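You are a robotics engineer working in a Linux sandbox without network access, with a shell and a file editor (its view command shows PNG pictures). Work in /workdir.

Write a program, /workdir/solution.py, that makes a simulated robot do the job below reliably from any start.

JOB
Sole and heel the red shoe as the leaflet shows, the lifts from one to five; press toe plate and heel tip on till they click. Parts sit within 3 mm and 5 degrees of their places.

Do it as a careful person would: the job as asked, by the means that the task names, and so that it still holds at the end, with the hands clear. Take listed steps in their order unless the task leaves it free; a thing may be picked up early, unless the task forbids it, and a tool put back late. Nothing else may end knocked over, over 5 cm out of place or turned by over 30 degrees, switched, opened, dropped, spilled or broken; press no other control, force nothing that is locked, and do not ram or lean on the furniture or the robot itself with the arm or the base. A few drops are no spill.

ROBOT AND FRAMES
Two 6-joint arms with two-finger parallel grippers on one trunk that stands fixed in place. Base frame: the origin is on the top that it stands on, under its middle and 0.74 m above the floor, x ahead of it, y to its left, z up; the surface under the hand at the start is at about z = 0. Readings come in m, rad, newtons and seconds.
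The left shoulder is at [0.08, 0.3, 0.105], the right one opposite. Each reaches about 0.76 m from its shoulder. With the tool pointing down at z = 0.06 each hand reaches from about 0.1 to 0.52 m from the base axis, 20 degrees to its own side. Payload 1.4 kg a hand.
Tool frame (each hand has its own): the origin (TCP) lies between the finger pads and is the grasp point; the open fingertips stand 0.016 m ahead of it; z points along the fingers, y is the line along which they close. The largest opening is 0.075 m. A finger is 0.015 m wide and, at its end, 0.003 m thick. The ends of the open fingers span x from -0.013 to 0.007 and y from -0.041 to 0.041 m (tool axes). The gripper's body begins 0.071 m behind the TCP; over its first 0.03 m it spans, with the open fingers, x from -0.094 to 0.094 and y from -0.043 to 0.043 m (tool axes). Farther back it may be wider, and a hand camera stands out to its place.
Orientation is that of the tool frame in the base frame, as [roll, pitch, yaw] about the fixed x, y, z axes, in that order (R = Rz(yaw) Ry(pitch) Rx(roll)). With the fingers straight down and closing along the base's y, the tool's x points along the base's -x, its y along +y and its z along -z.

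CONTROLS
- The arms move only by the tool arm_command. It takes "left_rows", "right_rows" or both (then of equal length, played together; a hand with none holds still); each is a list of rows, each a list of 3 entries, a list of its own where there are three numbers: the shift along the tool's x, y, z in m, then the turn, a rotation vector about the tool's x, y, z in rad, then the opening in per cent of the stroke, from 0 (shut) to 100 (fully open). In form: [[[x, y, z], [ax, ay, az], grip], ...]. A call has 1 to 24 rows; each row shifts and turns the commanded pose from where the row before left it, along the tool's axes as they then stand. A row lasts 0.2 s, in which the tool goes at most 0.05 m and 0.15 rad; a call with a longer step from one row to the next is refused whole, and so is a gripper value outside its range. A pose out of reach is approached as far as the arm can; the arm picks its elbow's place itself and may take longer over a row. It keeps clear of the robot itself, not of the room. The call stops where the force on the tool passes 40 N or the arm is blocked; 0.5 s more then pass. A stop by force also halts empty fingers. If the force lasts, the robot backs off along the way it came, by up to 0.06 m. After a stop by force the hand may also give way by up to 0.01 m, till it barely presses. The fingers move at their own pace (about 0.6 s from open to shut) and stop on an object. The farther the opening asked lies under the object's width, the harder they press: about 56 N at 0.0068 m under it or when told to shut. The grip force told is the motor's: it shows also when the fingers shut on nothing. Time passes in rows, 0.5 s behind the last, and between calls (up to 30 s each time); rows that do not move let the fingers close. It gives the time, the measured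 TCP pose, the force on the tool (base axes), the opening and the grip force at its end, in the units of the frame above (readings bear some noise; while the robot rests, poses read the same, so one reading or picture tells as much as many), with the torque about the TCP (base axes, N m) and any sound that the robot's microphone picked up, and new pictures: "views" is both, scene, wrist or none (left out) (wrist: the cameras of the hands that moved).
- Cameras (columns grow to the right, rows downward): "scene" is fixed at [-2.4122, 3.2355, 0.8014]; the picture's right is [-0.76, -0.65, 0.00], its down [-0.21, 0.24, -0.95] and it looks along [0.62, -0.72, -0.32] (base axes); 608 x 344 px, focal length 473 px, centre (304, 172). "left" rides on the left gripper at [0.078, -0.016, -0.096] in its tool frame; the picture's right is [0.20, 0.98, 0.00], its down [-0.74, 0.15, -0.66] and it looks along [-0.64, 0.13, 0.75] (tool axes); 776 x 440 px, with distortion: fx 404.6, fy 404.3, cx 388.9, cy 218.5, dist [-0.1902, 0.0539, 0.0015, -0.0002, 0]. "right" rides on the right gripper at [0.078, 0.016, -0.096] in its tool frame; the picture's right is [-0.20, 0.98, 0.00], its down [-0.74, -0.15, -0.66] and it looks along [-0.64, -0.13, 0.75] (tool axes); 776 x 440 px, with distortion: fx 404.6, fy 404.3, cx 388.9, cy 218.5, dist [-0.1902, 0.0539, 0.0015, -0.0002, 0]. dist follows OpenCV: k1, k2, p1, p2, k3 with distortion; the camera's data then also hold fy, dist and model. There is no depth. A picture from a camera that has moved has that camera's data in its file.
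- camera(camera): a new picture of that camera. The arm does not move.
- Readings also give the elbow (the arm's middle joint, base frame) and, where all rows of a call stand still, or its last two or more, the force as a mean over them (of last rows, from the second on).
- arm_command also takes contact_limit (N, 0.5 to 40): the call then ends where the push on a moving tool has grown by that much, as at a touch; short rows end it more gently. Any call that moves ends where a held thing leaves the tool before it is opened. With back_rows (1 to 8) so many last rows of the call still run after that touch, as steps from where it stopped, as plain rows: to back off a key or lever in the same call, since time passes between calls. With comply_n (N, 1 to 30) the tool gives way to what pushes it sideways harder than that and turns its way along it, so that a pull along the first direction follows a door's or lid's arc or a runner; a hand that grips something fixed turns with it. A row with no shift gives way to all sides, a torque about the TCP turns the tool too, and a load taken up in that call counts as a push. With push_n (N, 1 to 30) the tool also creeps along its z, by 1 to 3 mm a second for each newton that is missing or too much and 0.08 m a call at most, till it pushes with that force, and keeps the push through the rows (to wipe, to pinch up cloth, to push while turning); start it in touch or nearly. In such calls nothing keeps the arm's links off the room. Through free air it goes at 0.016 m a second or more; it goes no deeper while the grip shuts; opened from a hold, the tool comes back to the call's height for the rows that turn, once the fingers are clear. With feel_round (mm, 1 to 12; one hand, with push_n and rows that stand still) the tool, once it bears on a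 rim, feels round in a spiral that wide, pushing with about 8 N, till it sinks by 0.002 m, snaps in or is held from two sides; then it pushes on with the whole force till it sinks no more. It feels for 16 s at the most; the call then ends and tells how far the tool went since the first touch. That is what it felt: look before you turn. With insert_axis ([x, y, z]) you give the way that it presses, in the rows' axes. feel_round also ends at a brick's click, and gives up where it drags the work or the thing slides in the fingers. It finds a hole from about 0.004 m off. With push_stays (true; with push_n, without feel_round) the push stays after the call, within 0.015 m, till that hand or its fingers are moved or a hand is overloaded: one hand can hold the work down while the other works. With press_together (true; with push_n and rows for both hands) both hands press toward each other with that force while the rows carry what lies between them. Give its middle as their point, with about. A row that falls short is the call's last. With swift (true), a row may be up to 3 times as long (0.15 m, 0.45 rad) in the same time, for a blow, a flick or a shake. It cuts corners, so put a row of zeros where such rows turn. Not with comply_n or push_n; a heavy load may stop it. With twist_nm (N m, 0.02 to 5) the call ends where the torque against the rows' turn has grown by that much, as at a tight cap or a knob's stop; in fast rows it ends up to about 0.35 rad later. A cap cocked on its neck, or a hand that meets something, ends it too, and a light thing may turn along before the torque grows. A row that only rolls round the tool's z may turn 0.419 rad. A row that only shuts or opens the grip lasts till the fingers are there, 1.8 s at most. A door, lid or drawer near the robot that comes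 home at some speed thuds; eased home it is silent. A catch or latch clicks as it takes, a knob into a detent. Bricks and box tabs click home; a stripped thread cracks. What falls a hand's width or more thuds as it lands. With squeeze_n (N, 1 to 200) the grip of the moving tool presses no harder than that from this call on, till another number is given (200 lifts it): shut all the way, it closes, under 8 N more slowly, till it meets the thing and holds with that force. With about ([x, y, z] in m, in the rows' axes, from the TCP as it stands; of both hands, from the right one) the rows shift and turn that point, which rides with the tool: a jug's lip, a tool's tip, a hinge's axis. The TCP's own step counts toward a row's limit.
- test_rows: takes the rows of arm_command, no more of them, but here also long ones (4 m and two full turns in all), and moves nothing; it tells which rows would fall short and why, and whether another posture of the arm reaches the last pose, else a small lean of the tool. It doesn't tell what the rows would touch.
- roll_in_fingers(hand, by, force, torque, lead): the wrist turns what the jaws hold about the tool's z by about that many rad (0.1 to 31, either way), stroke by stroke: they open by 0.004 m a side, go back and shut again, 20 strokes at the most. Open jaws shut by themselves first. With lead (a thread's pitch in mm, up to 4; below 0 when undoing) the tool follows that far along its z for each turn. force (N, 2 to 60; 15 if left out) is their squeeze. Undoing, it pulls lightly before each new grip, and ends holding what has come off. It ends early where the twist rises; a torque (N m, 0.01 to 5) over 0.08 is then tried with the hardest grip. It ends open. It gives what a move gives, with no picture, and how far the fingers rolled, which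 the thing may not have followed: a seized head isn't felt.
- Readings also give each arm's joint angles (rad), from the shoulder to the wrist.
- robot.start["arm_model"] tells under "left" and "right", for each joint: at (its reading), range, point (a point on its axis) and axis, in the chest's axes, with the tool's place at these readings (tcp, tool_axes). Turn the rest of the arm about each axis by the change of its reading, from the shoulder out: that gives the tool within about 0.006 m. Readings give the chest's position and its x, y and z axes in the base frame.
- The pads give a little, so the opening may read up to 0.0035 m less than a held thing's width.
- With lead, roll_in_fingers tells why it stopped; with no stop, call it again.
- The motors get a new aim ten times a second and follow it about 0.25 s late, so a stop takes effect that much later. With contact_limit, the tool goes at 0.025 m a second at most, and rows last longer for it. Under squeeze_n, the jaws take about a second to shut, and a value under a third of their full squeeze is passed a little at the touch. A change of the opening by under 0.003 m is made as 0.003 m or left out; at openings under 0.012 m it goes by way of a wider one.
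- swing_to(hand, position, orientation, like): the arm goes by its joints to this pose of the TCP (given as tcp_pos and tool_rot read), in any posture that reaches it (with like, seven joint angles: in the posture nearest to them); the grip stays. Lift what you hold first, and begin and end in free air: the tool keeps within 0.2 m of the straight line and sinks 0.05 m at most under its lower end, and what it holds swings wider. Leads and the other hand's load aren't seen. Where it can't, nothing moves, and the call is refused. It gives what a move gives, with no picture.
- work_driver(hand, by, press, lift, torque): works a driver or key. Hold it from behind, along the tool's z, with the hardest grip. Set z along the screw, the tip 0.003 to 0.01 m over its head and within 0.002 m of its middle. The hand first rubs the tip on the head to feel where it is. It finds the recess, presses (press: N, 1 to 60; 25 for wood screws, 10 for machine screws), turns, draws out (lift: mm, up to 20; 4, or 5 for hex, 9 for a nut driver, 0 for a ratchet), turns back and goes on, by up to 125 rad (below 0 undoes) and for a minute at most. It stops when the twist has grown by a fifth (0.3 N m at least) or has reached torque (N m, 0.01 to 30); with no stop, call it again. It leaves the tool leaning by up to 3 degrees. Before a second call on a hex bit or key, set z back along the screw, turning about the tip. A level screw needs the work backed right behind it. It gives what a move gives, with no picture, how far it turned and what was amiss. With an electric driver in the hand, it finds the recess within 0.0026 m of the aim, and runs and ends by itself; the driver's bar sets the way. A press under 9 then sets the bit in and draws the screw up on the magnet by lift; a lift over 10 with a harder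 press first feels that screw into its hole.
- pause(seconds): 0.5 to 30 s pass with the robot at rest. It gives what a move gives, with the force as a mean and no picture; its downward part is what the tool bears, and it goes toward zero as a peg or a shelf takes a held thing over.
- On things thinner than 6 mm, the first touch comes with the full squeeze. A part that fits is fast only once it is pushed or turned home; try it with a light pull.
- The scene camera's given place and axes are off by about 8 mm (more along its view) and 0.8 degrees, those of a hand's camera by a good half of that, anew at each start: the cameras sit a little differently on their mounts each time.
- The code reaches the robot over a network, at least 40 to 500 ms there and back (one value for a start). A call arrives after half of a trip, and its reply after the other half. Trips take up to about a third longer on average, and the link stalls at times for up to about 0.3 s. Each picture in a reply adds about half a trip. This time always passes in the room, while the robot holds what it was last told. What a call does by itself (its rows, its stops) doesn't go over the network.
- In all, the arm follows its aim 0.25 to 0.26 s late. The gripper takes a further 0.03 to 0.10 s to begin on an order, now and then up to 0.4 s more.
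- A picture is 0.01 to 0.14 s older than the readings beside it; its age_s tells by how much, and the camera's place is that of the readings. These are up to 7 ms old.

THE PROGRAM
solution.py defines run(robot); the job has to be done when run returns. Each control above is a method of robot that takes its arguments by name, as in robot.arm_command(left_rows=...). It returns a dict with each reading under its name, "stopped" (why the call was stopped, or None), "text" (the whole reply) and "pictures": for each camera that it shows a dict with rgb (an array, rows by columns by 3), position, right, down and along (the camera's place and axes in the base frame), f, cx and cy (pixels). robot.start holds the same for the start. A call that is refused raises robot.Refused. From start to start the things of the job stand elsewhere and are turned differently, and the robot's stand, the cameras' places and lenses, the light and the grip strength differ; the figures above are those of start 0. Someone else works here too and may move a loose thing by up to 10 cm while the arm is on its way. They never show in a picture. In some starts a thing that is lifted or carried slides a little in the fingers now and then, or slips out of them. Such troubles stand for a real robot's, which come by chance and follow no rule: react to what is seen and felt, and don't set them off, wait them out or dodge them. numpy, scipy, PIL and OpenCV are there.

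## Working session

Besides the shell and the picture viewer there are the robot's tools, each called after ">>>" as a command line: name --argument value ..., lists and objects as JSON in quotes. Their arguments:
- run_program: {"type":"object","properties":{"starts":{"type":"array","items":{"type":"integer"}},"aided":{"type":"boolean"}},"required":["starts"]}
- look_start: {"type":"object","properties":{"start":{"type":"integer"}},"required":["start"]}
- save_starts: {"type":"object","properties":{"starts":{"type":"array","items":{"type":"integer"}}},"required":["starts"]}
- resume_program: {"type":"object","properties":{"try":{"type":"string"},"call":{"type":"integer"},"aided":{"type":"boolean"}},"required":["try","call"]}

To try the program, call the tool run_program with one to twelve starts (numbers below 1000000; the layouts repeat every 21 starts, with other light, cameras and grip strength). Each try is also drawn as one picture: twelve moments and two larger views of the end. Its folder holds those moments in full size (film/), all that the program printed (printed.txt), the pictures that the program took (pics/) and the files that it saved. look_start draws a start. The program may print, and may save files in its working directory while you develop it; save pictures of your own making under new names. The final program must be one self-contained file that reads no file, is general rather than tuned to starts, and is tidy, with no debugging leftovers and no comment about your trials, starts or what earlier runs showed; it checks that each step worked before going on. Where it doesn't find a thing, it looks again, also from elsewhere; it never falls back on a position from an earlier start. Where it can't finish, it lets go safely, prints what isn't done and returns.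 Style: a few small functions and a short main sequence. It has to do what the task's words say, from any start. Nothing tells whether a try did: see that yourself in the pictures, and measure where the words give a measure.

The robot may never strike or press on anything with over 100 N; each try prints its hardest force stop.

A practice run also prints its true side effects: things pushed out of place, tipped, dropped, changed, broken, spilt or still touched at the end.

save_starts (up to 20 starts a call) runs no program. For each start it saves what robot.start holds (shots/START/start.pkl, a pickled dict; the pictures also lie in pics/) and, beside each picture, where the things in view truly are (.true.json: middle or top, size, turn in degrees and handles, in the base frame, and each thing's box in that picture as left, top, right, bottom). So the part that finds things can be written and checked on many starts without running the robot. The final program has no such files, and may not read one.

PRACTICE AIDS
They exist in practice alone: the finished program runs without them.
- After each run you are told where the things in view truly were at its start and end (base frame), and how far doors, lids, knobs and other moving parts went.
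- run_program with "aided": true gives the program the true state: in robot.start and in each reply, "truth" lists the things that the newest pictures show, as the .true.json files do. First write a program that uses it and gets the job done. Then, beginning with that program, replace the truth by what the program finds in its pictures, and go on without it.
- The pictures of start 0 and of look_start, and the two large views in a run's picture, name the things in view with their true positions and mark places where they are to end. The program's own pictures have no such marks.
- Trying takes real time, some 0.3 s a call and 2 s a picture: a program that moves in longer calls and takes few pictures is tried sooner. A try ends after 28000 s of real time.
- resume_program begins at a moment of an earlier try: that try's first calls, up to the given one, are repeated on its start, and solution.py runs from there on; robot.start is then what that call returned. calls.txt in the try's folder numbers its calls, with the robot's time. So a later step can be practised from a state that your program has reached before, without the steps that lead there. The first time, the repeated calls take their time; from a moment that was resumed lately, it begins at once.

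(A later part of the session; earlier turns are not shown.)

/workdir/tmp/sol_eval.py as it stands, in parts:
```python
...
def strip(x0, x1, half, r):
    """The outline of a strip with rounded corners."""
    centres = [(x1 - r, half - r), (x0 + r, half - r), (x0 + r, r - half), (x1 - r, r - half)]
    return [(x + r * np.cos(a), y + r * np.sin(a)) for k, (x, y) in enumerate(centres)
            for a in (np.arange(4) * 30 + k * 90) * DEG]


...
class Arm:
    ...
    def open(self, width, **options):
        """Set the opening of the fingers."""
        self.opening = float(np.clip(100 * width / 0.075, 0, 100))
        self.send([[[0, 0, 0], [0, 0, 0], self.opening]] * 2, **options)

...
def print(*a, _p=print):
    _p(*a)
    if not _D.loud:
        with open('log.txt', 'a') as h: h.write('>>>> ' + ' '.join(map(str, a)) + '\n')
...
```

```bash
cat /tmp/bash_jobs.1000/9c2a37650346/rc 2>/dev/null; cd /workdir; wc -l tmp/ev0.txt tmp/ev1.txt; cat tmp/ev0.txt tmp/ev1.txt | cut -c1-220 | head -80; ps aux | grep ev.py | head
```

```text
  64 tmp/ev0.txt
  65 tmp/ev1.txt
 129 total
056_start102 64 shank 23 GOOD:0.72:2:2 GOOD:0.72:2:2 GOOD:0.68:8:7 [8. 6. 0.]
056_start102 66 shank 23 GOOD:0.71:0:0 GOOD:0.71:0:0 GOOD:0.71:0:0 [8. 6. 0.]
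056_start102 69 shank 23 none GOOD:0.58:6:6 bad:0.51:14:123 [7. 6. 0.]
056_start102 101 corkfiller 180 GOOD:0.78:5:0 GOOD:0.78:5:0 GOOD:0.78:5:0 [8. 3. 0.]
056_start102 103 corkfiller 180 GOOD:0.97:7:1 GOOD:0.97:7:1 GOOD:0.96:7:1 [6. 3. 0.]
056_start102 109 corkfiller 180 GOOD:0.96:6:1 GOOD:0.96:6:1 GOOD:0.96:6:1 [7. 4. 0.]
056_start102 111 shank 23 GOOD:0.69:2:1 GOOD:0.69:2:1 GOOD:0.69:2:1 [8. 6. 0.]
056_start102 113 shank 23 GOOD:0.75:2:1 GOOD:0.76:2:1 GOOD:0.75:2:0 [8. 6. 0.]
056_start102 116 shank 23 GOOD:0.72:1:0 GOOD:0.72:1:0 GOOD:0.72:2:0 [8. 6. 0.]
056_start102 279 corkfiller 180 GOOD:0.94:6:1 GOOD:0.94:6:1 GOOD:0.93:6:1 [9. 3. 0.]
056_start102 281 corkfiller 180 GOOD:0.95:6:1 GOOD:0.95:6:1 GOOD:0.95:6:1 [7. 4. 0.]
056_start102 284 corkfiller 180 GOOD:0.93:6:1 GOOD:0.93:6:1 GOOD:0.91:6:1 [6. 3. 0.]
056_start102 303 corkfiller 155 none none none [7. 4. 0.]
056_start102 305 corkfiller 155 GOOD:0.69:9:6 GOOD:0.70:9:5 GOOD:0.71:9:4 [7. 3. 0.]
056_start102 681 lift3 0 GOOD:1.05:5:1 GOOD:1.05:5:1 GOOD:1.05:5:1 [1. 3. 0.]
056_start102 683 lift3 0 GOOD:1.07:4:1 GOOD:1.07:4:1 GOOD:1.07:4:1 [2. 4. 0.]
056_start102 686 lift3 0 GOOD:0.98:5:2 GOOD:0.98:5:2 GOOD:0.97:5:2 [3. 4. 0.]
056_start102 876 heeltip 0 GOOD:1.12:3:1 GOOD:1.12:3:1 GOOD:1.02:4:4 [2. 3. 0.]
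056_start102 878 heeltip 0 GOOD:1.08:1:1 GOOD:1.08:2:0 GOOD:1.08:2:0 [2. 3. 0.]
056_start102 881 heeltip 0 GOOD:0.95:1:2 GOOD:0.95:1:2 GOOD:0.95:1:2 [5. 2. 0.]
056_start105 86 shank 161 GOOD:0.76:4:3 GOOD:0.76:4:3 GOOD:0.76:4:3 [7. 6. 0.]
056_start105 88 shank 161 GOOD:0.74:4:0 GOOD:0.74:4:0 GOOD:0.74:4:0 [6. 6. 0.]
056_start105 93 shank 161 GOOD:0.72:3:0 GOOD:0.72:3:0 GOOD:0.71:3:0 [7. 6. 0.]
056_start105 467 lift2 180 GOOD:1.14:2:1 GOOD:1.14:2:1 GOOD:1.14:2:1 [7. 4. 0.]
056_start105 469 lift2 180 GOOD:1.13:2:1 GOOD:1.13:2:1 GOOD:1.13:2:1 [7. 4. 0.]
056_start105 472 lift2 180 GOOD:1.06:2:1 GOOD:1.06:2:1 GOOD:1.05:2:1 [7. 3. 0.]
056_start105 574 lift3 22 GOOD:0.65:9:6 GOOD:0.65:9:6 GOOD:0.63:8:9 [1. 3. 0.]
056_start105 576 lift3 22 GOOD:0.68:4:1 GOOD:0.68:4:1 GOOD:0.64:6:1 [2. 4. 0.]
056_start105 579 lift3 22 GOOD:0.88:4:0 GOOD:0.88:4:0 GOOD:0.74:6:4 [1. 4. 0.]
056_start105 611 lift4 0 GOOD:1.03:3:0 GOOD:1.03:3:0 GOOD:1.03:3:0 [7. 4. 0.]
056_start105 613 lift4 0 GOOD:0.90:4:5 GOOD:0.90:5:4 GOOD:0.91:3:5 [6. 3. 0.]
056_start105 616 lift4 0 GOOD:0.93:1:0 GOOD:0.93:1:0 GOOD:0.93:1:0 [6. 3. 0.]
056_start105 618 lift3 23 GOOD:0.85:1:1 GOOD:0.87:2:6 GOOD:0.85:2:2 [1. 2. 0.]
056_start105 620 lift3 23 GOOD:0.82:1:5 GOOD:0.82:1:5 GOOD:0.82:1:4 [2. 3. 0.]
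056_start105 623 lift3 23 none none none [1. 2. 0.]
056_start105 834 heeltip 0 GOOD:1.07:1:1 GOOD:1.07:1:1 GOOD:1.07:1:1 [1. 2. 0.]
056_start105 836 heeltip 0 GOOD:1.04:3:2 GOOD:1.04:3:2 GOOD:1.04:3:2 [1. 3. 0.]
056_start105 839 heeltip 0 GOOD:1.09:3:1 GOOD:1.09:3:1 GOOD:1.09:3:1 [1. 2. 0.]
056_start107 89 corkfiller 0 GOOD:0.66:3:1 GOOD:0.66:3:1 GOOD:0.65:2:1 [7. 3. 0.]
056_start107 91 corkfiller 0 GOOD:0.66:3:1 GOOD:0.66:3:1 GOOD:0.66:3:1 [7. 4. 0.]
056_start107 94 corkfiller 0 GOOD:0.64:3:1 GOOD:0.64:3:1 GOOD:0.64:3:1 [9. 4. 0.]
056_start107 233 toeplate 180 GOOD:0.61:5:2 GOOD:0.61:5:2 GOOD:0.61:4:1 [4. 3. 0.]
056_start107 235 toeplate 180 GOOD:0.69:4:1 GOOD:0.69:4:1 bad:0.60:15:176 [3. 3. 0.]
056_start107 238 toeplate 180 GOOD:0.92:5:1 GOOD:0.92:5:1 GOOD:0.92:5:1 [4. 3. 0.]
056_start107 729 heeltip 0 GOOD:1.09:4:0 GOOD:1.09:4:0 GOOD:1.08:4:1 [2. 4. 0.]
056_start107 731 heeltip 0 GOOD:1.12:4:0 GOOD:1.12:4:0 GOOD:1.12:4:0 [2. 4. 0.]
056_start107 734 heeltip 0 GOOD:0.91:5:3 GOOD:0.91:5:3 GOOD:0.91:4:2 [6. 3. 0.]
056_start107 820 heeltip 0 GOOD:1.10:4:0 GOOD:1.10:4:0 GOOD:1.09:4:1 [2. 3. 0.]
056_start107 822 heeltip 0 GOOD:1.13:4:0 GOOD:1.13:4:0 GOOD:1.13:4:0 [2. 3. 0.]
059_start109 184 toeplate 0 GOOD:0.84:8:1 GOOD:0.84:8:1 GOOD:0.84:8:0 [5. 3. 0.]
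059_start109 186 toeplate 0 GOOD:0.87:9:0 GOOD:0.87:9:0 GOOD:0.87:9:0 [5. 2. 0.]
059_start109 189 toeplate 0 GOOD:0.83:9:1 GOOD:0.83:9:1 GOOD:0.83:9:1 [5. 3. 0.]
059_start109 210 toeplate 0 GOOD:0.78:9:1 GOOD:0.78:9:1 GOOD:0.78:9:1 [5. 3. 0.]
059_start109 212 toeplate 0 GOOD:0.74:9:2 GOOD:0.74:9:2 GOOD:0.73:8:2 [5. 3. 0.]
059_start109 215 toeplate 0 GOOD:0.78:7:0 GOOD:0.78:7:0 GOOD:0.78:7:0 [4. 3. 0.]
059_start109 263 toeplate 0 GOOD:0.77:9:2 GOOD:0.77:9:2 GOOD:0.77:9:5 [5. 3. 0.]
059_start109 265 toeplate 0 GOOD:0.79:8:2 GOOD:0.79:8:2 GOOD:0.79:9:2 [4. 3. 0.]
059_start109 322 lift1 0 GOOD:0.83:2:1 GOOD:0.83:2:1 GOOD:0.83:2:1 [4. 4. 0.]
059_start109 324 lift1 0 GOOD:1.01:3:1 GOOD:1.01:3:1 GOOD:1.01:3:1 [5. 4. 0.]
059_start109 327 lift1 0 GOOD:1.09:3:1 GOOD:1.09:3:1 GOOD:1.09:3:1 [4. 4. 0.]
059_start109 429 lift2 0 GOOD:1.05:7:2 GOOD:1.05:7:2 GOOD:1.05:7:2 [7. 3. 0.]
059_start109 431 lift2 0 GOOD:1.12:7:1 GOOD:1.12:7:1 GOOD:1.12:7:1 [8. 4. 0.]
059_start109 434 lift2 0 GOOD:1.08:6:1 GOOD:1.08:6:1 GOOD:1.08:6:1 [8. 4. 0.]
059_start109 571 lift4 0 GOOD:1.15:5:1 GOOD:1.15:5:1 GOOD:1.15:5:0 [6. 3. 0.]
056_start103 126 corkfiller 0 GOOD:0.93:3:1 GOOD:0.93:3:1 GOOD:0.92:4:1 [8. 3. 0.]
056_start103 128 corkfiller 0 GOOD:0.93:4:0 GOOD:0.93:4:0 GOOD:0.93:4:0 [6. 4. 0.]
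056_start103 131 corkfiller 0 GOOD:0.86:4:2 GOOD:0.87:5:2 GOOD:0.87:5:2 [5. 3. 0.]
056_start106 260 lift1 0 GOOD:0.89:10:3 GOOD:0.89:10:3 GOOD:0.89:10:3 [3. 2. 0.]
056_start106 262 lift1 0 GOOD:0.90:9:4 GOOD:0.90:9:4 GOOD:0.90:9:4 [4. 4. 0.]
056_start106 265 lift1 0 GOOD:1.09:8:1 GOOD:1.09:8:1 GOOD:1.09:8:1 [4. 2. 0.]
056_start106 287 lift1 0 none none none [3. 2. 0.]
056_start106 289 lift1 0 none none none [3. 2. 0.]
056_start106 292 lift1 0 none none none [3. 4. 0.]
056_start106 466 lift3 0 GOOD:1.04:9:1 GOOD:1.04:9:1 GOOD:1.04:9:1 [2. 4. 0.]
056_start106 468 lift3 0 GOOD:1.02:9:1 GOOD:1.02:9:1 GOOD:1.02:9:1 [1. 4. 0.]
056_start106 471 lift3 0 GOOD:0.99:8:1 GOOD:0.99:8:1 GOOD:0.99:8:1 [2. 4. 0.]
056_start108 132 sole 19 GOOD:0.65:4:1 GOOD:0.65:4:1 GOOD:0.65:2:1 [9. 9. 0.]
056_start108 134 sole 19 none none none [9. 9. 0.]
056_start108 137 sole 19 GOOD:0.69:4:0 GOOD:0.69:4:0 none [9. 9. 0.]
056_start108 472 lift4 0 GOOD:1.14:4:0 GOOD:1.14:4:0 GOOD:1.14:4:0 [6. 4. 0.]
agent     4964  0.0  0.0   4320  2648 ?        S    21:11   0:00 grep ev.py
```

```bash
cd /workdir; cat build.sh; wc -l src/*; cat tmp/ev.py
```

```text
#!/bin/bash
# ./build.sh [dev]
cd /workdir
python - "$@" <<'PY'
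import glob,sys
fs=sorted(glob.glob('src/[a-y]_*.py'))+(['src/z_dev.py'] if 'dev' in sys.argv else [])
s='\n\n\n'.join(open(f).read().strip('\n') for f in fs)+'\n'
for a in sys.argv[1:]:
    if a.endswith('.py'): s+=open(a).read()
open('solution.py','w').write(s);compile(s,'solution.py','exec');print(len(s.split('\n')),'lines')
PY
   90 src/a_geom.py
  273 src/b_shape.py
  246 src/c_vision.py
  177 src/d_arm.py
  270 src/e_world.py
   75 src/f_route.py
  602 src/g_job.py
  142 src/z_dev.py
 1875 total
import runpy,numpy as np,pickle,sys,glob,time,re,os
from PIL import Image
G=runpy.run_path('tmp/sol_eval.py'); g=G['run'].__globals__; globals().update(G); g['_D'].save=False; g['_say']=lambda *a:0
import builtins; print=builtins.print
def twins(part,side,T):
    m=[apply(p.lying,p.shape.points).mean(0) for p in (side,part)]
    return [T@inv(side.lying)@level(m[0],yaw)@pose(-m[1])@part.lying for yaw in (0,np.pi)]
def rate(view,eye,side,T,moves,others):
    out=[]
    for fit in view.search(side.shape,inv(eye)@T,moves,others,plate=True):
        colour=view.colour(side,fit.pose,others)
        rivals=[suits(o,colour) for o in HEEL_PARTS if o.board is side.board]
        if fit.share>.7 and facing(fit.pose)>.35 and suits(side,colour)>=max([.6,*rivals]):
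            out.append(((fit.support+fit.weakest)/2-.05*(tilt(eye@fit.pose)>5*DEG)+view.markings(side,fit.pose),side,fit))
    return out
near=np.random.default_rng(0).normal(size=(8000,6))*spread((8,5,4),(12,8,5))
def tw(view,eye,sides,three,others):
    _,seen,fit=three; T=eye@fit.pose
    return [x for side in sides for A in twins(side,seen,T) for x in rate(view,eye,side,A,near,others[int(T[2,3]>.1):])]
runs=sorted(glob.glob('runs/05[369]_start*'))[int(sys.argv[1])::2]
for run in runs:
    if not os.path.isdir(run+'/pics'): continue
    L=pickle.load(open(run+'/log.pkl','rb')); cams=[i for i,(n,kw,r) in enumerate(L) if n=='camera']
    files=sorted([f for f in glob.glob(run+'/pics/*.png') if '/000_' not in f],key=lambda f:int(f.split('/')[-1].split('_')[0]))
    if len(files)!=len(cams): print(run,'mismatch'); continue
    states=sorted((int(f.split('_')[-2]),f) for f in glob.glob(run+'/state_*_pick.pkl')+glob.glob(run+'/state_*_insert.pkl'))
    class R:
        def camera(s,camera):
            p=dict(L[s.n][2]['pictures'][camera]); p['rgb']=np.array(Image.open(files[cams.index(s.n)]).convert('RGB')); return {'pictures':{camera:p}}
    part=None; count={}
    for l in open(run+'/log.txt',errors='ignore'):
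        m=re.match(r'\[(\d+) \d+s\] seek (.*)',l)
        if m: part=next(p for p in PARTS if p.name==m[2].strip()) if int(m[1])>states[0][0] else None
        if 'FOUND' in l: part=None
        m=re.match(r'\[(\d+) \d+s\]   look (.)',l)
        if not(m and part): continue
        n=int(m[1]); hand='left' if m[2]=='l' else 'right'
        if L[n-1][0]!='arm_command': continue
        x=[x for x in L[n][2].get('truth') or [] if _tpart(x) is part]
        if not x: continue
        x=x[0]; key=(part.name,tuple(np.round(x['centre'],2))); count[key]=count.get(key,0)+1; count[part.name]=count.get(part.name,0)+1
        if count[key]>3 or count[part.name]>8: continue
        r=R(); r.n=n; w=G['_load'](r,open([f for k,f in states if k<n][-1],'rb').read())
        w.places.pop(part,None); w.places.pop(part.other,None); w.last[part.name]=np.zeros(3)
        for a in w.arms: a.held=None
        arm=getattr(w,hand); arm.width=L[n-1][2][hand+'_grip_width']; arm.q=np.array(L[n-1][2][hand+'_joint angles'])[arm.moving]
        view,known=_look(w,arm); eye=arm.camera(); others=[(w.shoe.shape,inv(eye)@w.shoe.pose)]
        others+=[(o.shape,known[k].pose) for o,k in w.places.items() if k in known and known[k].support>.65 and o.board is part.board is HEEL_BOARD]
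        sides=[part,part.other]; t=[time.process_time()]
        one=w.sightings(view,eye,sides,view.patches(part,others[1:]),others); two=[]; b=[]; c=[]; t.append(time.process_time())
        if one:
            places=np.array([f.pose[:3,3] for *_,f in one]); best=distinct(places,np.array([f.support+f.weakest for *_,f in one]),.025,2)
            for place in best: two+=w.sightings(view,eye,sides,project(place+.2*part.radius*np.random.default_rng(0).normal(size=(400,3))),others)
            t.append(time.process_time())
            b=tw(view,eye,sides,max(one+two,key=lambda y:y[0]),others); t.append(time.process_time())
            for place in best: c+=tw(view,eye,sides,next(y for y in one if np.allclose(y[2].pose[:3,3],place)),others)
        g['_D'].world=w; fix=_sh()@inv(w.shoe.pose); res=[]
        for found in one+two,one+two+b,one+c:
            ok=[y for y in found if y[2].support>.62 and y[2].weakest>.45]
            if not ok: res.append('none'); continue
            sc,side,f=max(ok,key=lambda y:y[0]); T=fix@eye@f.pose; P=apply(T,side.shape.points); d=norm((P.min(0)+P.max(0))/2-x['centre'])
            up_=T[2,2]*side.side; tl=np.degrees(np.arccos(up_)); dy=abs((heading(T)/DEG-x['yaw']+180)%360-180)
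            good=d<.012 and abs(tl-(x.get('tilt') or 0))<30 and (dy<25 or side.side<0 or tl>60)
            res.append(f"{'GOOD' if good else 'bad'}:{sc:.2f}:{d*1e3:.0f}:{abs(tl-(x.get('tilt') or 0)):.0f}")
        print(run[5:],n,part.name.replace(' ',''),x.get('tilt'),*res,np.diff(t).round(),flush=True)
```

```bash
cat /tmp/bash_jobs.1000/9c2a37650346/rc 2>/dev/null; cd /workdir; wc -l tmp/ev0.txt tmp/ev1.txt; python - <<'E'
import re,collections
c=collections.Counter()
for f in 'tmp/ev0.txt','tmp/ev1.txt':
    for l in open(f):
        w=l.split()
        if len(w)<7: print(l.strip()); continue
        r=[x.split(':')[0] for x in w[4:7]]
        for k,x in zip('ABC',r): c[k,x]+=1
        if len(set(r))>1 or 'bad' in r: print(l.strip())
print(sorted(c.items()))
E
ps aux | grep ev.py | head -3
```

```text
   97 tmp/ev0.txt
   65 tmp/ev1.txt
  162 total
056_start102 69 shank 23 none GOOD:0.58:6:6 bad:0.51:14:123 [7. 6. 0.]
056_start107 235 toeplate 180 GOOD:0.69:4:1 GOOD:0.69:4:1 bad:0.60:15:176 [3. 3. 0.]
059_start111 97 corkfiller 7 bad:0.54:203:76 bad:0.55:201:74 bad:0.55:201:74 [6. 4. 0.]
059_start111 101 corkfiller 7 bad:0.75:274:152 bad:0.75:274:152 bad:0.61:278:13 [6. 4. 0.]
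059_start111 892 lift5 0 bad:0.89:6:32 bad:0.89:6:32 bad:0.89:6:32 [3. 1. 0.]
059_start113 245 lift1 15 bad:0.80:13:1 bad:0.80:13:1 GOOD:0.79:12:2 [4. 2. 0.]
059_start113 247 lift1 15 bad:0.75:15:5 bad:0.75:15:5 bad:0.76:15:4 [4. 4. 0.]
059_start113 280 lift2 21 GOOD:0.79:6:1 GOOD:0.79:6:3 none [6. 2. 0.]
056_start108 137 sole 19 GOOD:0.69:4:0 GOOD:0.69:4:0 none [9. 9. 0.]
059_start110 865 heeltip 156 bad:1.10:2:61 bad:1.10:2:61 bad:1.10:2:61 [2. 2. 0.]
059_start110 867 heeltip 156 bad:0.76:12:3 bad:0.76:12:3 bad:0.76:12:3 [2. 3. 0.]
059_start110 870 heeltip 156 GOOD:0.78:7:8 GOOD:0.78:7:8 bad:0.74:16:22 [2. 3. 0.]
059_start110 892 heeltip 150 none GOOD:0.99:5:0 GOOD:0.75:5:0 [3. 4. 0.]
059_start114 117 shank 14 none none GOOD:0.56:5:2 [8. 6. 0.]
[(('A', 'GOOD'), 137), (('A', 'bad'), 7), (('A', 'none'), 18), (('B', 'GOOD'), 139), (('B', 'bad'), 7), (('B', 'none'), 16), (('C', 'GOOD'), 136), (('C', 'bad'), 9), (('C', 'none'), 17)]
agent     5004  0.0  0.0   4320  2664 ?        S    21:16   0:00 grep ev.py
```

```bash
cd /workdir; cat src/e_world.py
```

```text
# ---------------------------------------------------------------- the world

class Mark:
    """A thing at rest, with what is known of its pose before any picture."""

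    def __init__(self, shape, T, sigma):
        self.shape, self.pose, self.prior, self.sigma, self.columns = shape, T, T, sigma, None


class World:
    """Where the things lie and how the arms err, as all pictures so far are best explained."""

    ARM_SIGMA = np.r_[spread((15, 8, 8), 1), np.array([1, 1, 1, 4, 4, 4]) * DEG, spread(1, 0.25)]
    LOCAL_SIGMA, FIT_SIGMA = spread(0.3, 0.1), spread(0.15, 0.3)

    def __init__(self, robot):
        self.left, self.right = self.arms = Arm(robot, "left"), Arm(robot, "right")
        self.left.columns, self.right.columns = np.arange(36).reshape(2, 18)
        self.marks, self.shots, self.shoe, self.boards = [], [], None, {}
        self.loose, self.stock, self.places, self.last, self.blocked = list(PARTS), list(PARTS), {}, {}, []
        self.covariance = np.diag(np.tile(self.ARM_SIGMA, 2) ** 2)

    def add(self, shape, T, sigma):
        mark = Mark(shape, T, sigma)
        mark.columns = len(self.covariance) + np.arange(6)
        self.marks.append(mark)
        self.covariance = block_diag(self.covariance, np.diag(sigma ** 2))
        return mark

    def effects(self, arm, bent):
        """The tool's pose at these joint angles, and how each error of the arm moves it."""
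        chain, twists, *_ = arm.chain(bent + arm.offsets)
        back = adjoint(inv(chain @ arm.flange))
        return arm.base @ chain @ arm.flange, np.c_[back, back @ twists, np.eye(6)]

    def adjust(self):
        """One Gauss-Newton step on the arms' errors and the marks' poses. Each picture has a small error of its own."""
        hold = 1 / np.concatenate([self.ARM_SIGMA] * 2 + [mark.sigma for mark in self.marks]) ** 2
        state = np.concatenate([np.r_[log(arm.base), arm.offsets, log(arm.flange)] for arm in self.arms]
                               + [log(inv(mark.prior) @ mark.pose) for mark in self.marks])
        H, g, systems = np.diag(hold), -hold * state, []
        for shot in self.shots:
            tool, effects = self.effects(shot.arm, shot.bent)
            columns = np.concatenate([shot.arm.columns] + [mark.columns for mark in shot.fits])
            misses = [log(inv(tool @ shot.arm.mount @ fit.pose) @ mark.pose) for mark, fit in shot.fits.items()]
            B = np.vstack([-adjoint(inv(mark.pose) @ tool) for mark in shot.fits])
            W, J = shot.info * shot.trust[:, None], np.c_[B @ effects, np.eye(len(B))]
            gain = np.linalg.solve(np.diag(shot.calm / self.LOCAL_SIGMA ** 2) + B.T @ W @ B, B.T @ W)
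            pull = J.T @ (W - W @ B @ gain)
            H[np.ix_(columns, columns)] += pull @ J
            g[columns] -= pull @ np.concatenate(misses)
            systems.append((shot, columns, np.concatenate(misses), J, B, gain))
        self.covariance = inv(H)
        step = self.covariance @ g
        for arm in self.arms:
            base, offsets, flange = step[arm.columns].reshape(3, 6)
            arm.base, arm.offsets, arm.flange = arm.base @ exp(base), arm.offsets + offsets, arm.flange @ exp(flange)
        for mark in self.marks:
            mark.pose = mark.pose @ exp(step[mark.columns])
        for shot, columns, miss, J, B, gain in systems:
            miss = miss + J @ step[columns]
            local = -gain @ miss
            miss = miss + B @ local
            shot.trust = np.repeat(1 / (1 + (miss * (shot.info @ miss)).reshape(-1, 6).sum(1) / 12), 6)
            shot.calm, shot.arm.local = min(1, 10 / (4 + norm(local / self.LOCAL_SIGMA) ** 2)), exp(local)
        return np.abs(step).max()

    def note(self, arm, fits):
        """Take in the fits of one picture."""
        floor = np.diag(self.FIT_SIGMA ** 2)
        info = block_diag(*[fit.info @ inv(np.eye(6) + floor @ fit.info) for fit in fits.values()])
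        self.shots.append(SimpleNamespace(arm=arm, bent=arm.bent, fits=fits, info=info, trust=np.ones(len(info)), calm=1))
        for turn in range(8):
            if self.adjust() < 0.002 and turn:
                break

    def doubt(self, arm, mark):
        """The covariance of the mark's pose as the arm's camera will see it."""
        tool, effects = self.effects(arm, arm.bent)
        B, columns = -adjoint(inv(mark.pose) @ tool), np.r_[arm.columns, mark.columns]
        J = np.c_[B @ effects, np.eye(6)]
        return J @ self.covariance[np.ix_(columns, columns)] @ J.T + B * (2 * self.LOCAL_SIGMA) ** 2 @ B.T

    def sight(self, view, arm, mark):
        """The fit of a mark where it is expected; None where it does not show there."""
        T = inv(arm.camera()) @ mark.pose
        blockers = [] if mark is self.shoe else [(self.shoe.shape, inv(arm.camera()) @ self.shoe.pose)]
        if norm(T[:3, 3]) > 0.45 or len(view.edges(mark.shape, T, blockers)[0]) < 25:
            return None
        fit = view.track(mark.shape, T, 2 * self.doubt(arm, mark), blockers)
        return fit if fit.support > 0.5 and fit.share > 0.2 and (mark is self.shoe or facing(fit.pose) > 0.25) else None

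    def snap(self, arm):
        """A picture in which the fingers are known to hide things."""
        view = arm.picture()
        view.blockers = [(finger_shape(arm.width), inv(arm.mount))]
        return view

    def look(self, arm):
        """Take a picture and learn from all known things in it. Gives the view and their fits."""
        view = self.snap(arm)
        if arm.held and arm.grasps:
            self.fit_held(view, arm)
        fits = {mark: fit for mark in [self.shoe, *self.places.values()] if (fit := self.sight(view, arm, mark))}
        if fits:
            self.note(arm, fits)
        else:
            arm.local = np.eye(4)
        return view, fits

    def fit_held(self, view, arm):
        """Find how the held part sits in the fingers: in one of the ways that it has sat, unless it has plainly slid."""
        shape, tight = arm.held.shape, spread(0.35, (0.4, 0.4, 1))
        T = max((inv(arm.mount) @ grasp for grasp in arm.grasps), key=lambda T: view.refine(shape, T, tight).support)
        for wide in spread(2, 4), spread(6, 12):
            fit, moved = view.check(shape, T, tight, wide, 0.14 if arm.held.black else 0.08)
            if fit.support > 0.6:
                break
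        if fit.support < 0.4:
            raise Missed(f"The {arm.held.name} does not show in the fingers.")
        arm.grasp = arm.mount @ fit.pose
        arm.grasps += [arm.grasp] * moved
        view.blockers.append((shape, fit.pose))

    def fit_fingers(self, arm):
        """Find how the camera sits on the hand, from its open fingers; tell whether they showed well."""
        moves = np.random.default_rng(0).normal(size=(6000, 6)) * spread((6, 4, 6), 0)
        fit = arm.picture().search(finger_shape(arm.width), inv(arm.mount), moves, sigma=spread(6, 0.3))[0]
        if fit.support > 0.7:
            arm.mount = inv(fit.pose)
        return fit.support > 0.7

    def spot_shoe(self, arm):
        """Seek the shoe at the largest red patch in a picture; tell whether it is there."""
        view, eye = self.snap(arm), arm.camera()
        red, green, blue = cv2.GaussianBlur(view.rgb, (0, 0), 2).transpose(2, 0, 1) + 10
        _, labels, sizes, _ = cv2.connectedComponentsWithStats(((red > 2.3 * np.maximum(green, blue))
                                                                & view.free(())).astype(np.uint8))
        if sizes[1:, 4].max(initial=0) < 2500:
            return False
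        patch = meet(eye, np.argwhere(labels == 1 + sizes[1:, 4].argmax())[::10, ::-1], SHOE_HEIGHT - 0.005)
        middle, shape, fits = patch.mean(0), shoe_shape(), []
        way = np.linalg.svd(patch - middle, full_matrices=False)[2][0]
        moves = np.random.default_rng(0).normal(size=(30000, 6)) * spread((18, 18, 10), (3, 3, 7))
        moves = moves @ adjoint(pose((0.09, 0, 0.02))).T
        for yaw in np.arctan2(way[1], way[0]) + np.array([0, np.pi]):
            T = level((*middle[:2], SHOE_HEIGHT), yaw) @ pose((-0.08, 0, 0))
            fits += view.search(shape, inv(eye) @ T, moves)
        fit = max(fits, key=lambda fit: fit.support * min(fit.share, 0.6))
        if fit.support < 0.55 or fit.share < 0.5:
            return False
        T = eye @ fit.pose
        self.shoe = self.add(shape, level((*T[:2, 3], SHOE_HEIGHT), heading(T)), spread((50, 50, 2), (0.1, 0.1, 20)))
        self.note(arm, {self.shoe: fit})
        return True

    def guesses(self, part, eye, uv):
        """Batches of poses for a part that shows at these pixels: lying, then tipped, on edge or on the shoe."""
        rng = np.random.default_rng(len(self.shots))
        yaws = np.arange(0, 2 * np.pi, max(5 * MM / part.radius, 3 * DEG))
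        grid = len(uv) * len(yaws)
        kinds = [(up(part.foot), [0, BOARD_HEIGHT, BLOCK_HEIGHT, BLOCK_HEIGHT], 0, grid)]
        if part.name in self.last:
            kinds += [(part.lying, [0, 0, BOARD_HEIGHT], DEG, 2 * grid)] * bool(part.lying[0, 2])
            kinds += [(part.lying, 0.003 + np.linspace(0, 0.25) ** 2, 16 * DEG, 3 * grid),
                      (up(0), np.linspace(0.12, 0.18), 16 * DEG, 3 * grid)]
            kinds += [(T, [0, 0, BOARD_HEIGHT], 3 * DEG, grid) for T in part.standing]
        for rest, heights, sway, count in kinds * bool(grid):
            k = rng.permutation(count)[:200000]
            places = meet(eye, uv[k % len(uv)], rng.choice(heights, (len(k), 1)) + rest[2, 3] + part.thick) - (0, 0, part.thick)
            turns = Rotation.from_euler("xyz", np.c_[sway * rng.normal(size=(len(k), 2)), yaws[k // len(uv) % len(yaws)]])
            turns, sight = turns * Rotation.from_matrix(rest[:3, :3]), eye[:3, 3] - places
            likely = (norm(sight, axis=1) < 0.4) & ((turns.apply([0, 0, 1]) * unit(sight)).sum(1) > 0.4)
            likely &= (places[:, 0] > 0.03) & (np.hypot(places[:, 0] - 0.06, np.abs(places[:, 1]) - 0.3) < 0.57)
            if heights[0] > 0.1:
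                likely &= self.shoe.shape.distances(apply(inv(self.shoe.pose), places)) < 0.05
            if likely.sum() > 50:
                yield np.c_[places, turns.as_rotvec()][likely], bool(heights[0] > 0.1)

    def sightings(self, view, eye, sides, uv, others):
        """Fits of the sides of a part round these pixels that have its colour, each with a score and its side."""
        found = []
        for side in sides:
            for moves, on_shoe in self.guesses(side, eye, uv):
                for fit in view.search(side.shape, inv(eye), moves, others[on_shoe:], plate=True):
                    colour = view.colour(side, fit.pose, others[on_shoe:])
                    rivals = [suits(other, colour) for other in HEEL_PARTS if other.board is side.board]
                    if fit.share > 0.7 and facing(fit.pose) > 0.35 and suits(side, colour) >= max([0.6, *rivals]):
                        doubtful = 0.05 * (tilt(eye @ fit.pose) > 5 * DEG) - view.markings(side, fit.pose)
                        found.append(((fit.support + fit.weakest) / 2 - doubtful, side, fit))
        return found

    def spot(self, arm, part, votes):
        """Seek a part anywhere in a new picture, either way up if it has been lost. Gives the side with the most votes."""
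        (view, known), eye, lost = self.look(arm), arm.camera(), part.name in self.last
        others = [(self.shoe.shape, inv(eye) @ self.shoe.pose)]
        others += [(other.shape, known[mark].pose) for other, mark in self.places.items() if mark in known
                   and known[mark].support > 0.65 and other.name != part.name and other.board is part.board is HEEL_BOARD]
        sides = [part, part.other][:1 + lost]
        found = self.sightings(view, eye, sides, view.patches(part, others[1:]), others)
        if found and lost:
            places = np.array([fit.pose[:3, 3] for *_, fit in found])
            for place in distinct(places, np.array([fit.support + fit.weakest for *_, fit in found]), 0.025, 2):
                near = place + 0.2 * part.radius * np.random.default_rng(0).normal(size=(400, 3))
                found += self.sightings(view, eye, sides, project(near), others)
        found.sort(key=lambda three: three[0])
        best = {side: (score, fit) for score, side, fit in found if fit.support > 0.62 and fit.weakest > 0.45}
        votes.update({side: score - 0.5 for side, (score, _) in best.items()})
        side = max(best, key=votes.get, default=None)
        if side:
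            self.places.pop(side.other, None)
            self.place(side, eye @ best[side][1].pose)
            self.note(arm, {self.places[side]: best[side][1]})
        return side

    def place(self, part, T, shift=10, turn=5):
        """Expect a part at T. One that is low down and nearly level lies flat."""
        flat = tilt(T) < 5 * DEG and T[2, 3] < 0.05
        T = level(T[:3, 3], heading(T)) if flat else T
        self.places[part] = self.add(part.shape, T, spread(shift, (0.4, 0.4, turn) if flat else turn))

    def lay_out(self, part):
        """A part found on its block tells where its board and the other parts on that are."""
        mark = self.places[part]
        if part in self.stock and abs(mark.pose[2, 3] - part.home[2, 3]) < 6 * MM and tilt(mark.pose) < 12 * DEG:
            self.boards[part.board] = Shape().add(part.board, inv(part.home)), mark
            for other in self.stock:
                if other.board is part.board and other is not part:
                    self.place(other, mark.pose @ inv(part.home) @ other.home, 3, 2)

    def forget(self, part):
        self.last[part.name] = self.places.pop(part).pose[:3, 3]

    def obstacles(self, spare=None):
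        """The shapes and poses of all known things but the spared part."""
        things = [(self.shoe.shape, self.shoe), (PINS, self.shoe), *self.boards.values()] if self.shoe else []
        things += [(part.shape, mark) for part, mark in self.places.items() if part is not spare]
        return [(TRUNK, np.eye(4))] + [(shape, mark.pose) for shape, mark in things]

    def distances(self, points, spare=None):
        """About how far each of the points is from the things on the table."""
        return np.min([shape.distances(apply(inv(T), points)) for shape, T in self.obstacles(spare)], axis=0)

    def board_gaps(self, part, T):
        """About how far each edge point of a part at T is from the boards."""
        gaps = [shape.distances(apply(inv(mark.pose) @ T, part.shape.points)) for shape, mark in self.boards.values()]
        return np.min([np.ones(len(part.shape.points)), *gaps], axis=0)

    def rest(self, part):
        """The pose of a part, raised a little where it seems to sink into the table or a board."""
        def sunk(T):
            return -np.minimum(apply(T, part.shape.points)[:, 2], self.board_gaps(part, T)).clip(max=0).sum()

        return min((up(height * MM) @ self.places[part].pose for height in range(9)), key=sunk)

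    def other(self, arm):
        return self.arms[arm is self.left]

    def nearer(self, point):
        """The arms, first the one on whose side a point lies."""
        return self.arms if point[1] > 0.06 else self.arms[::-1]

    def seat(self, part):
        return self.shoe.pose @ part.seat

    def join(self, part):
        """From now on the part belongs to the shoe."""
        self.shoe.shape.add(part.shape, part.seat)
        self.loose.remove(part)
        self.places.pop(part, None)
```

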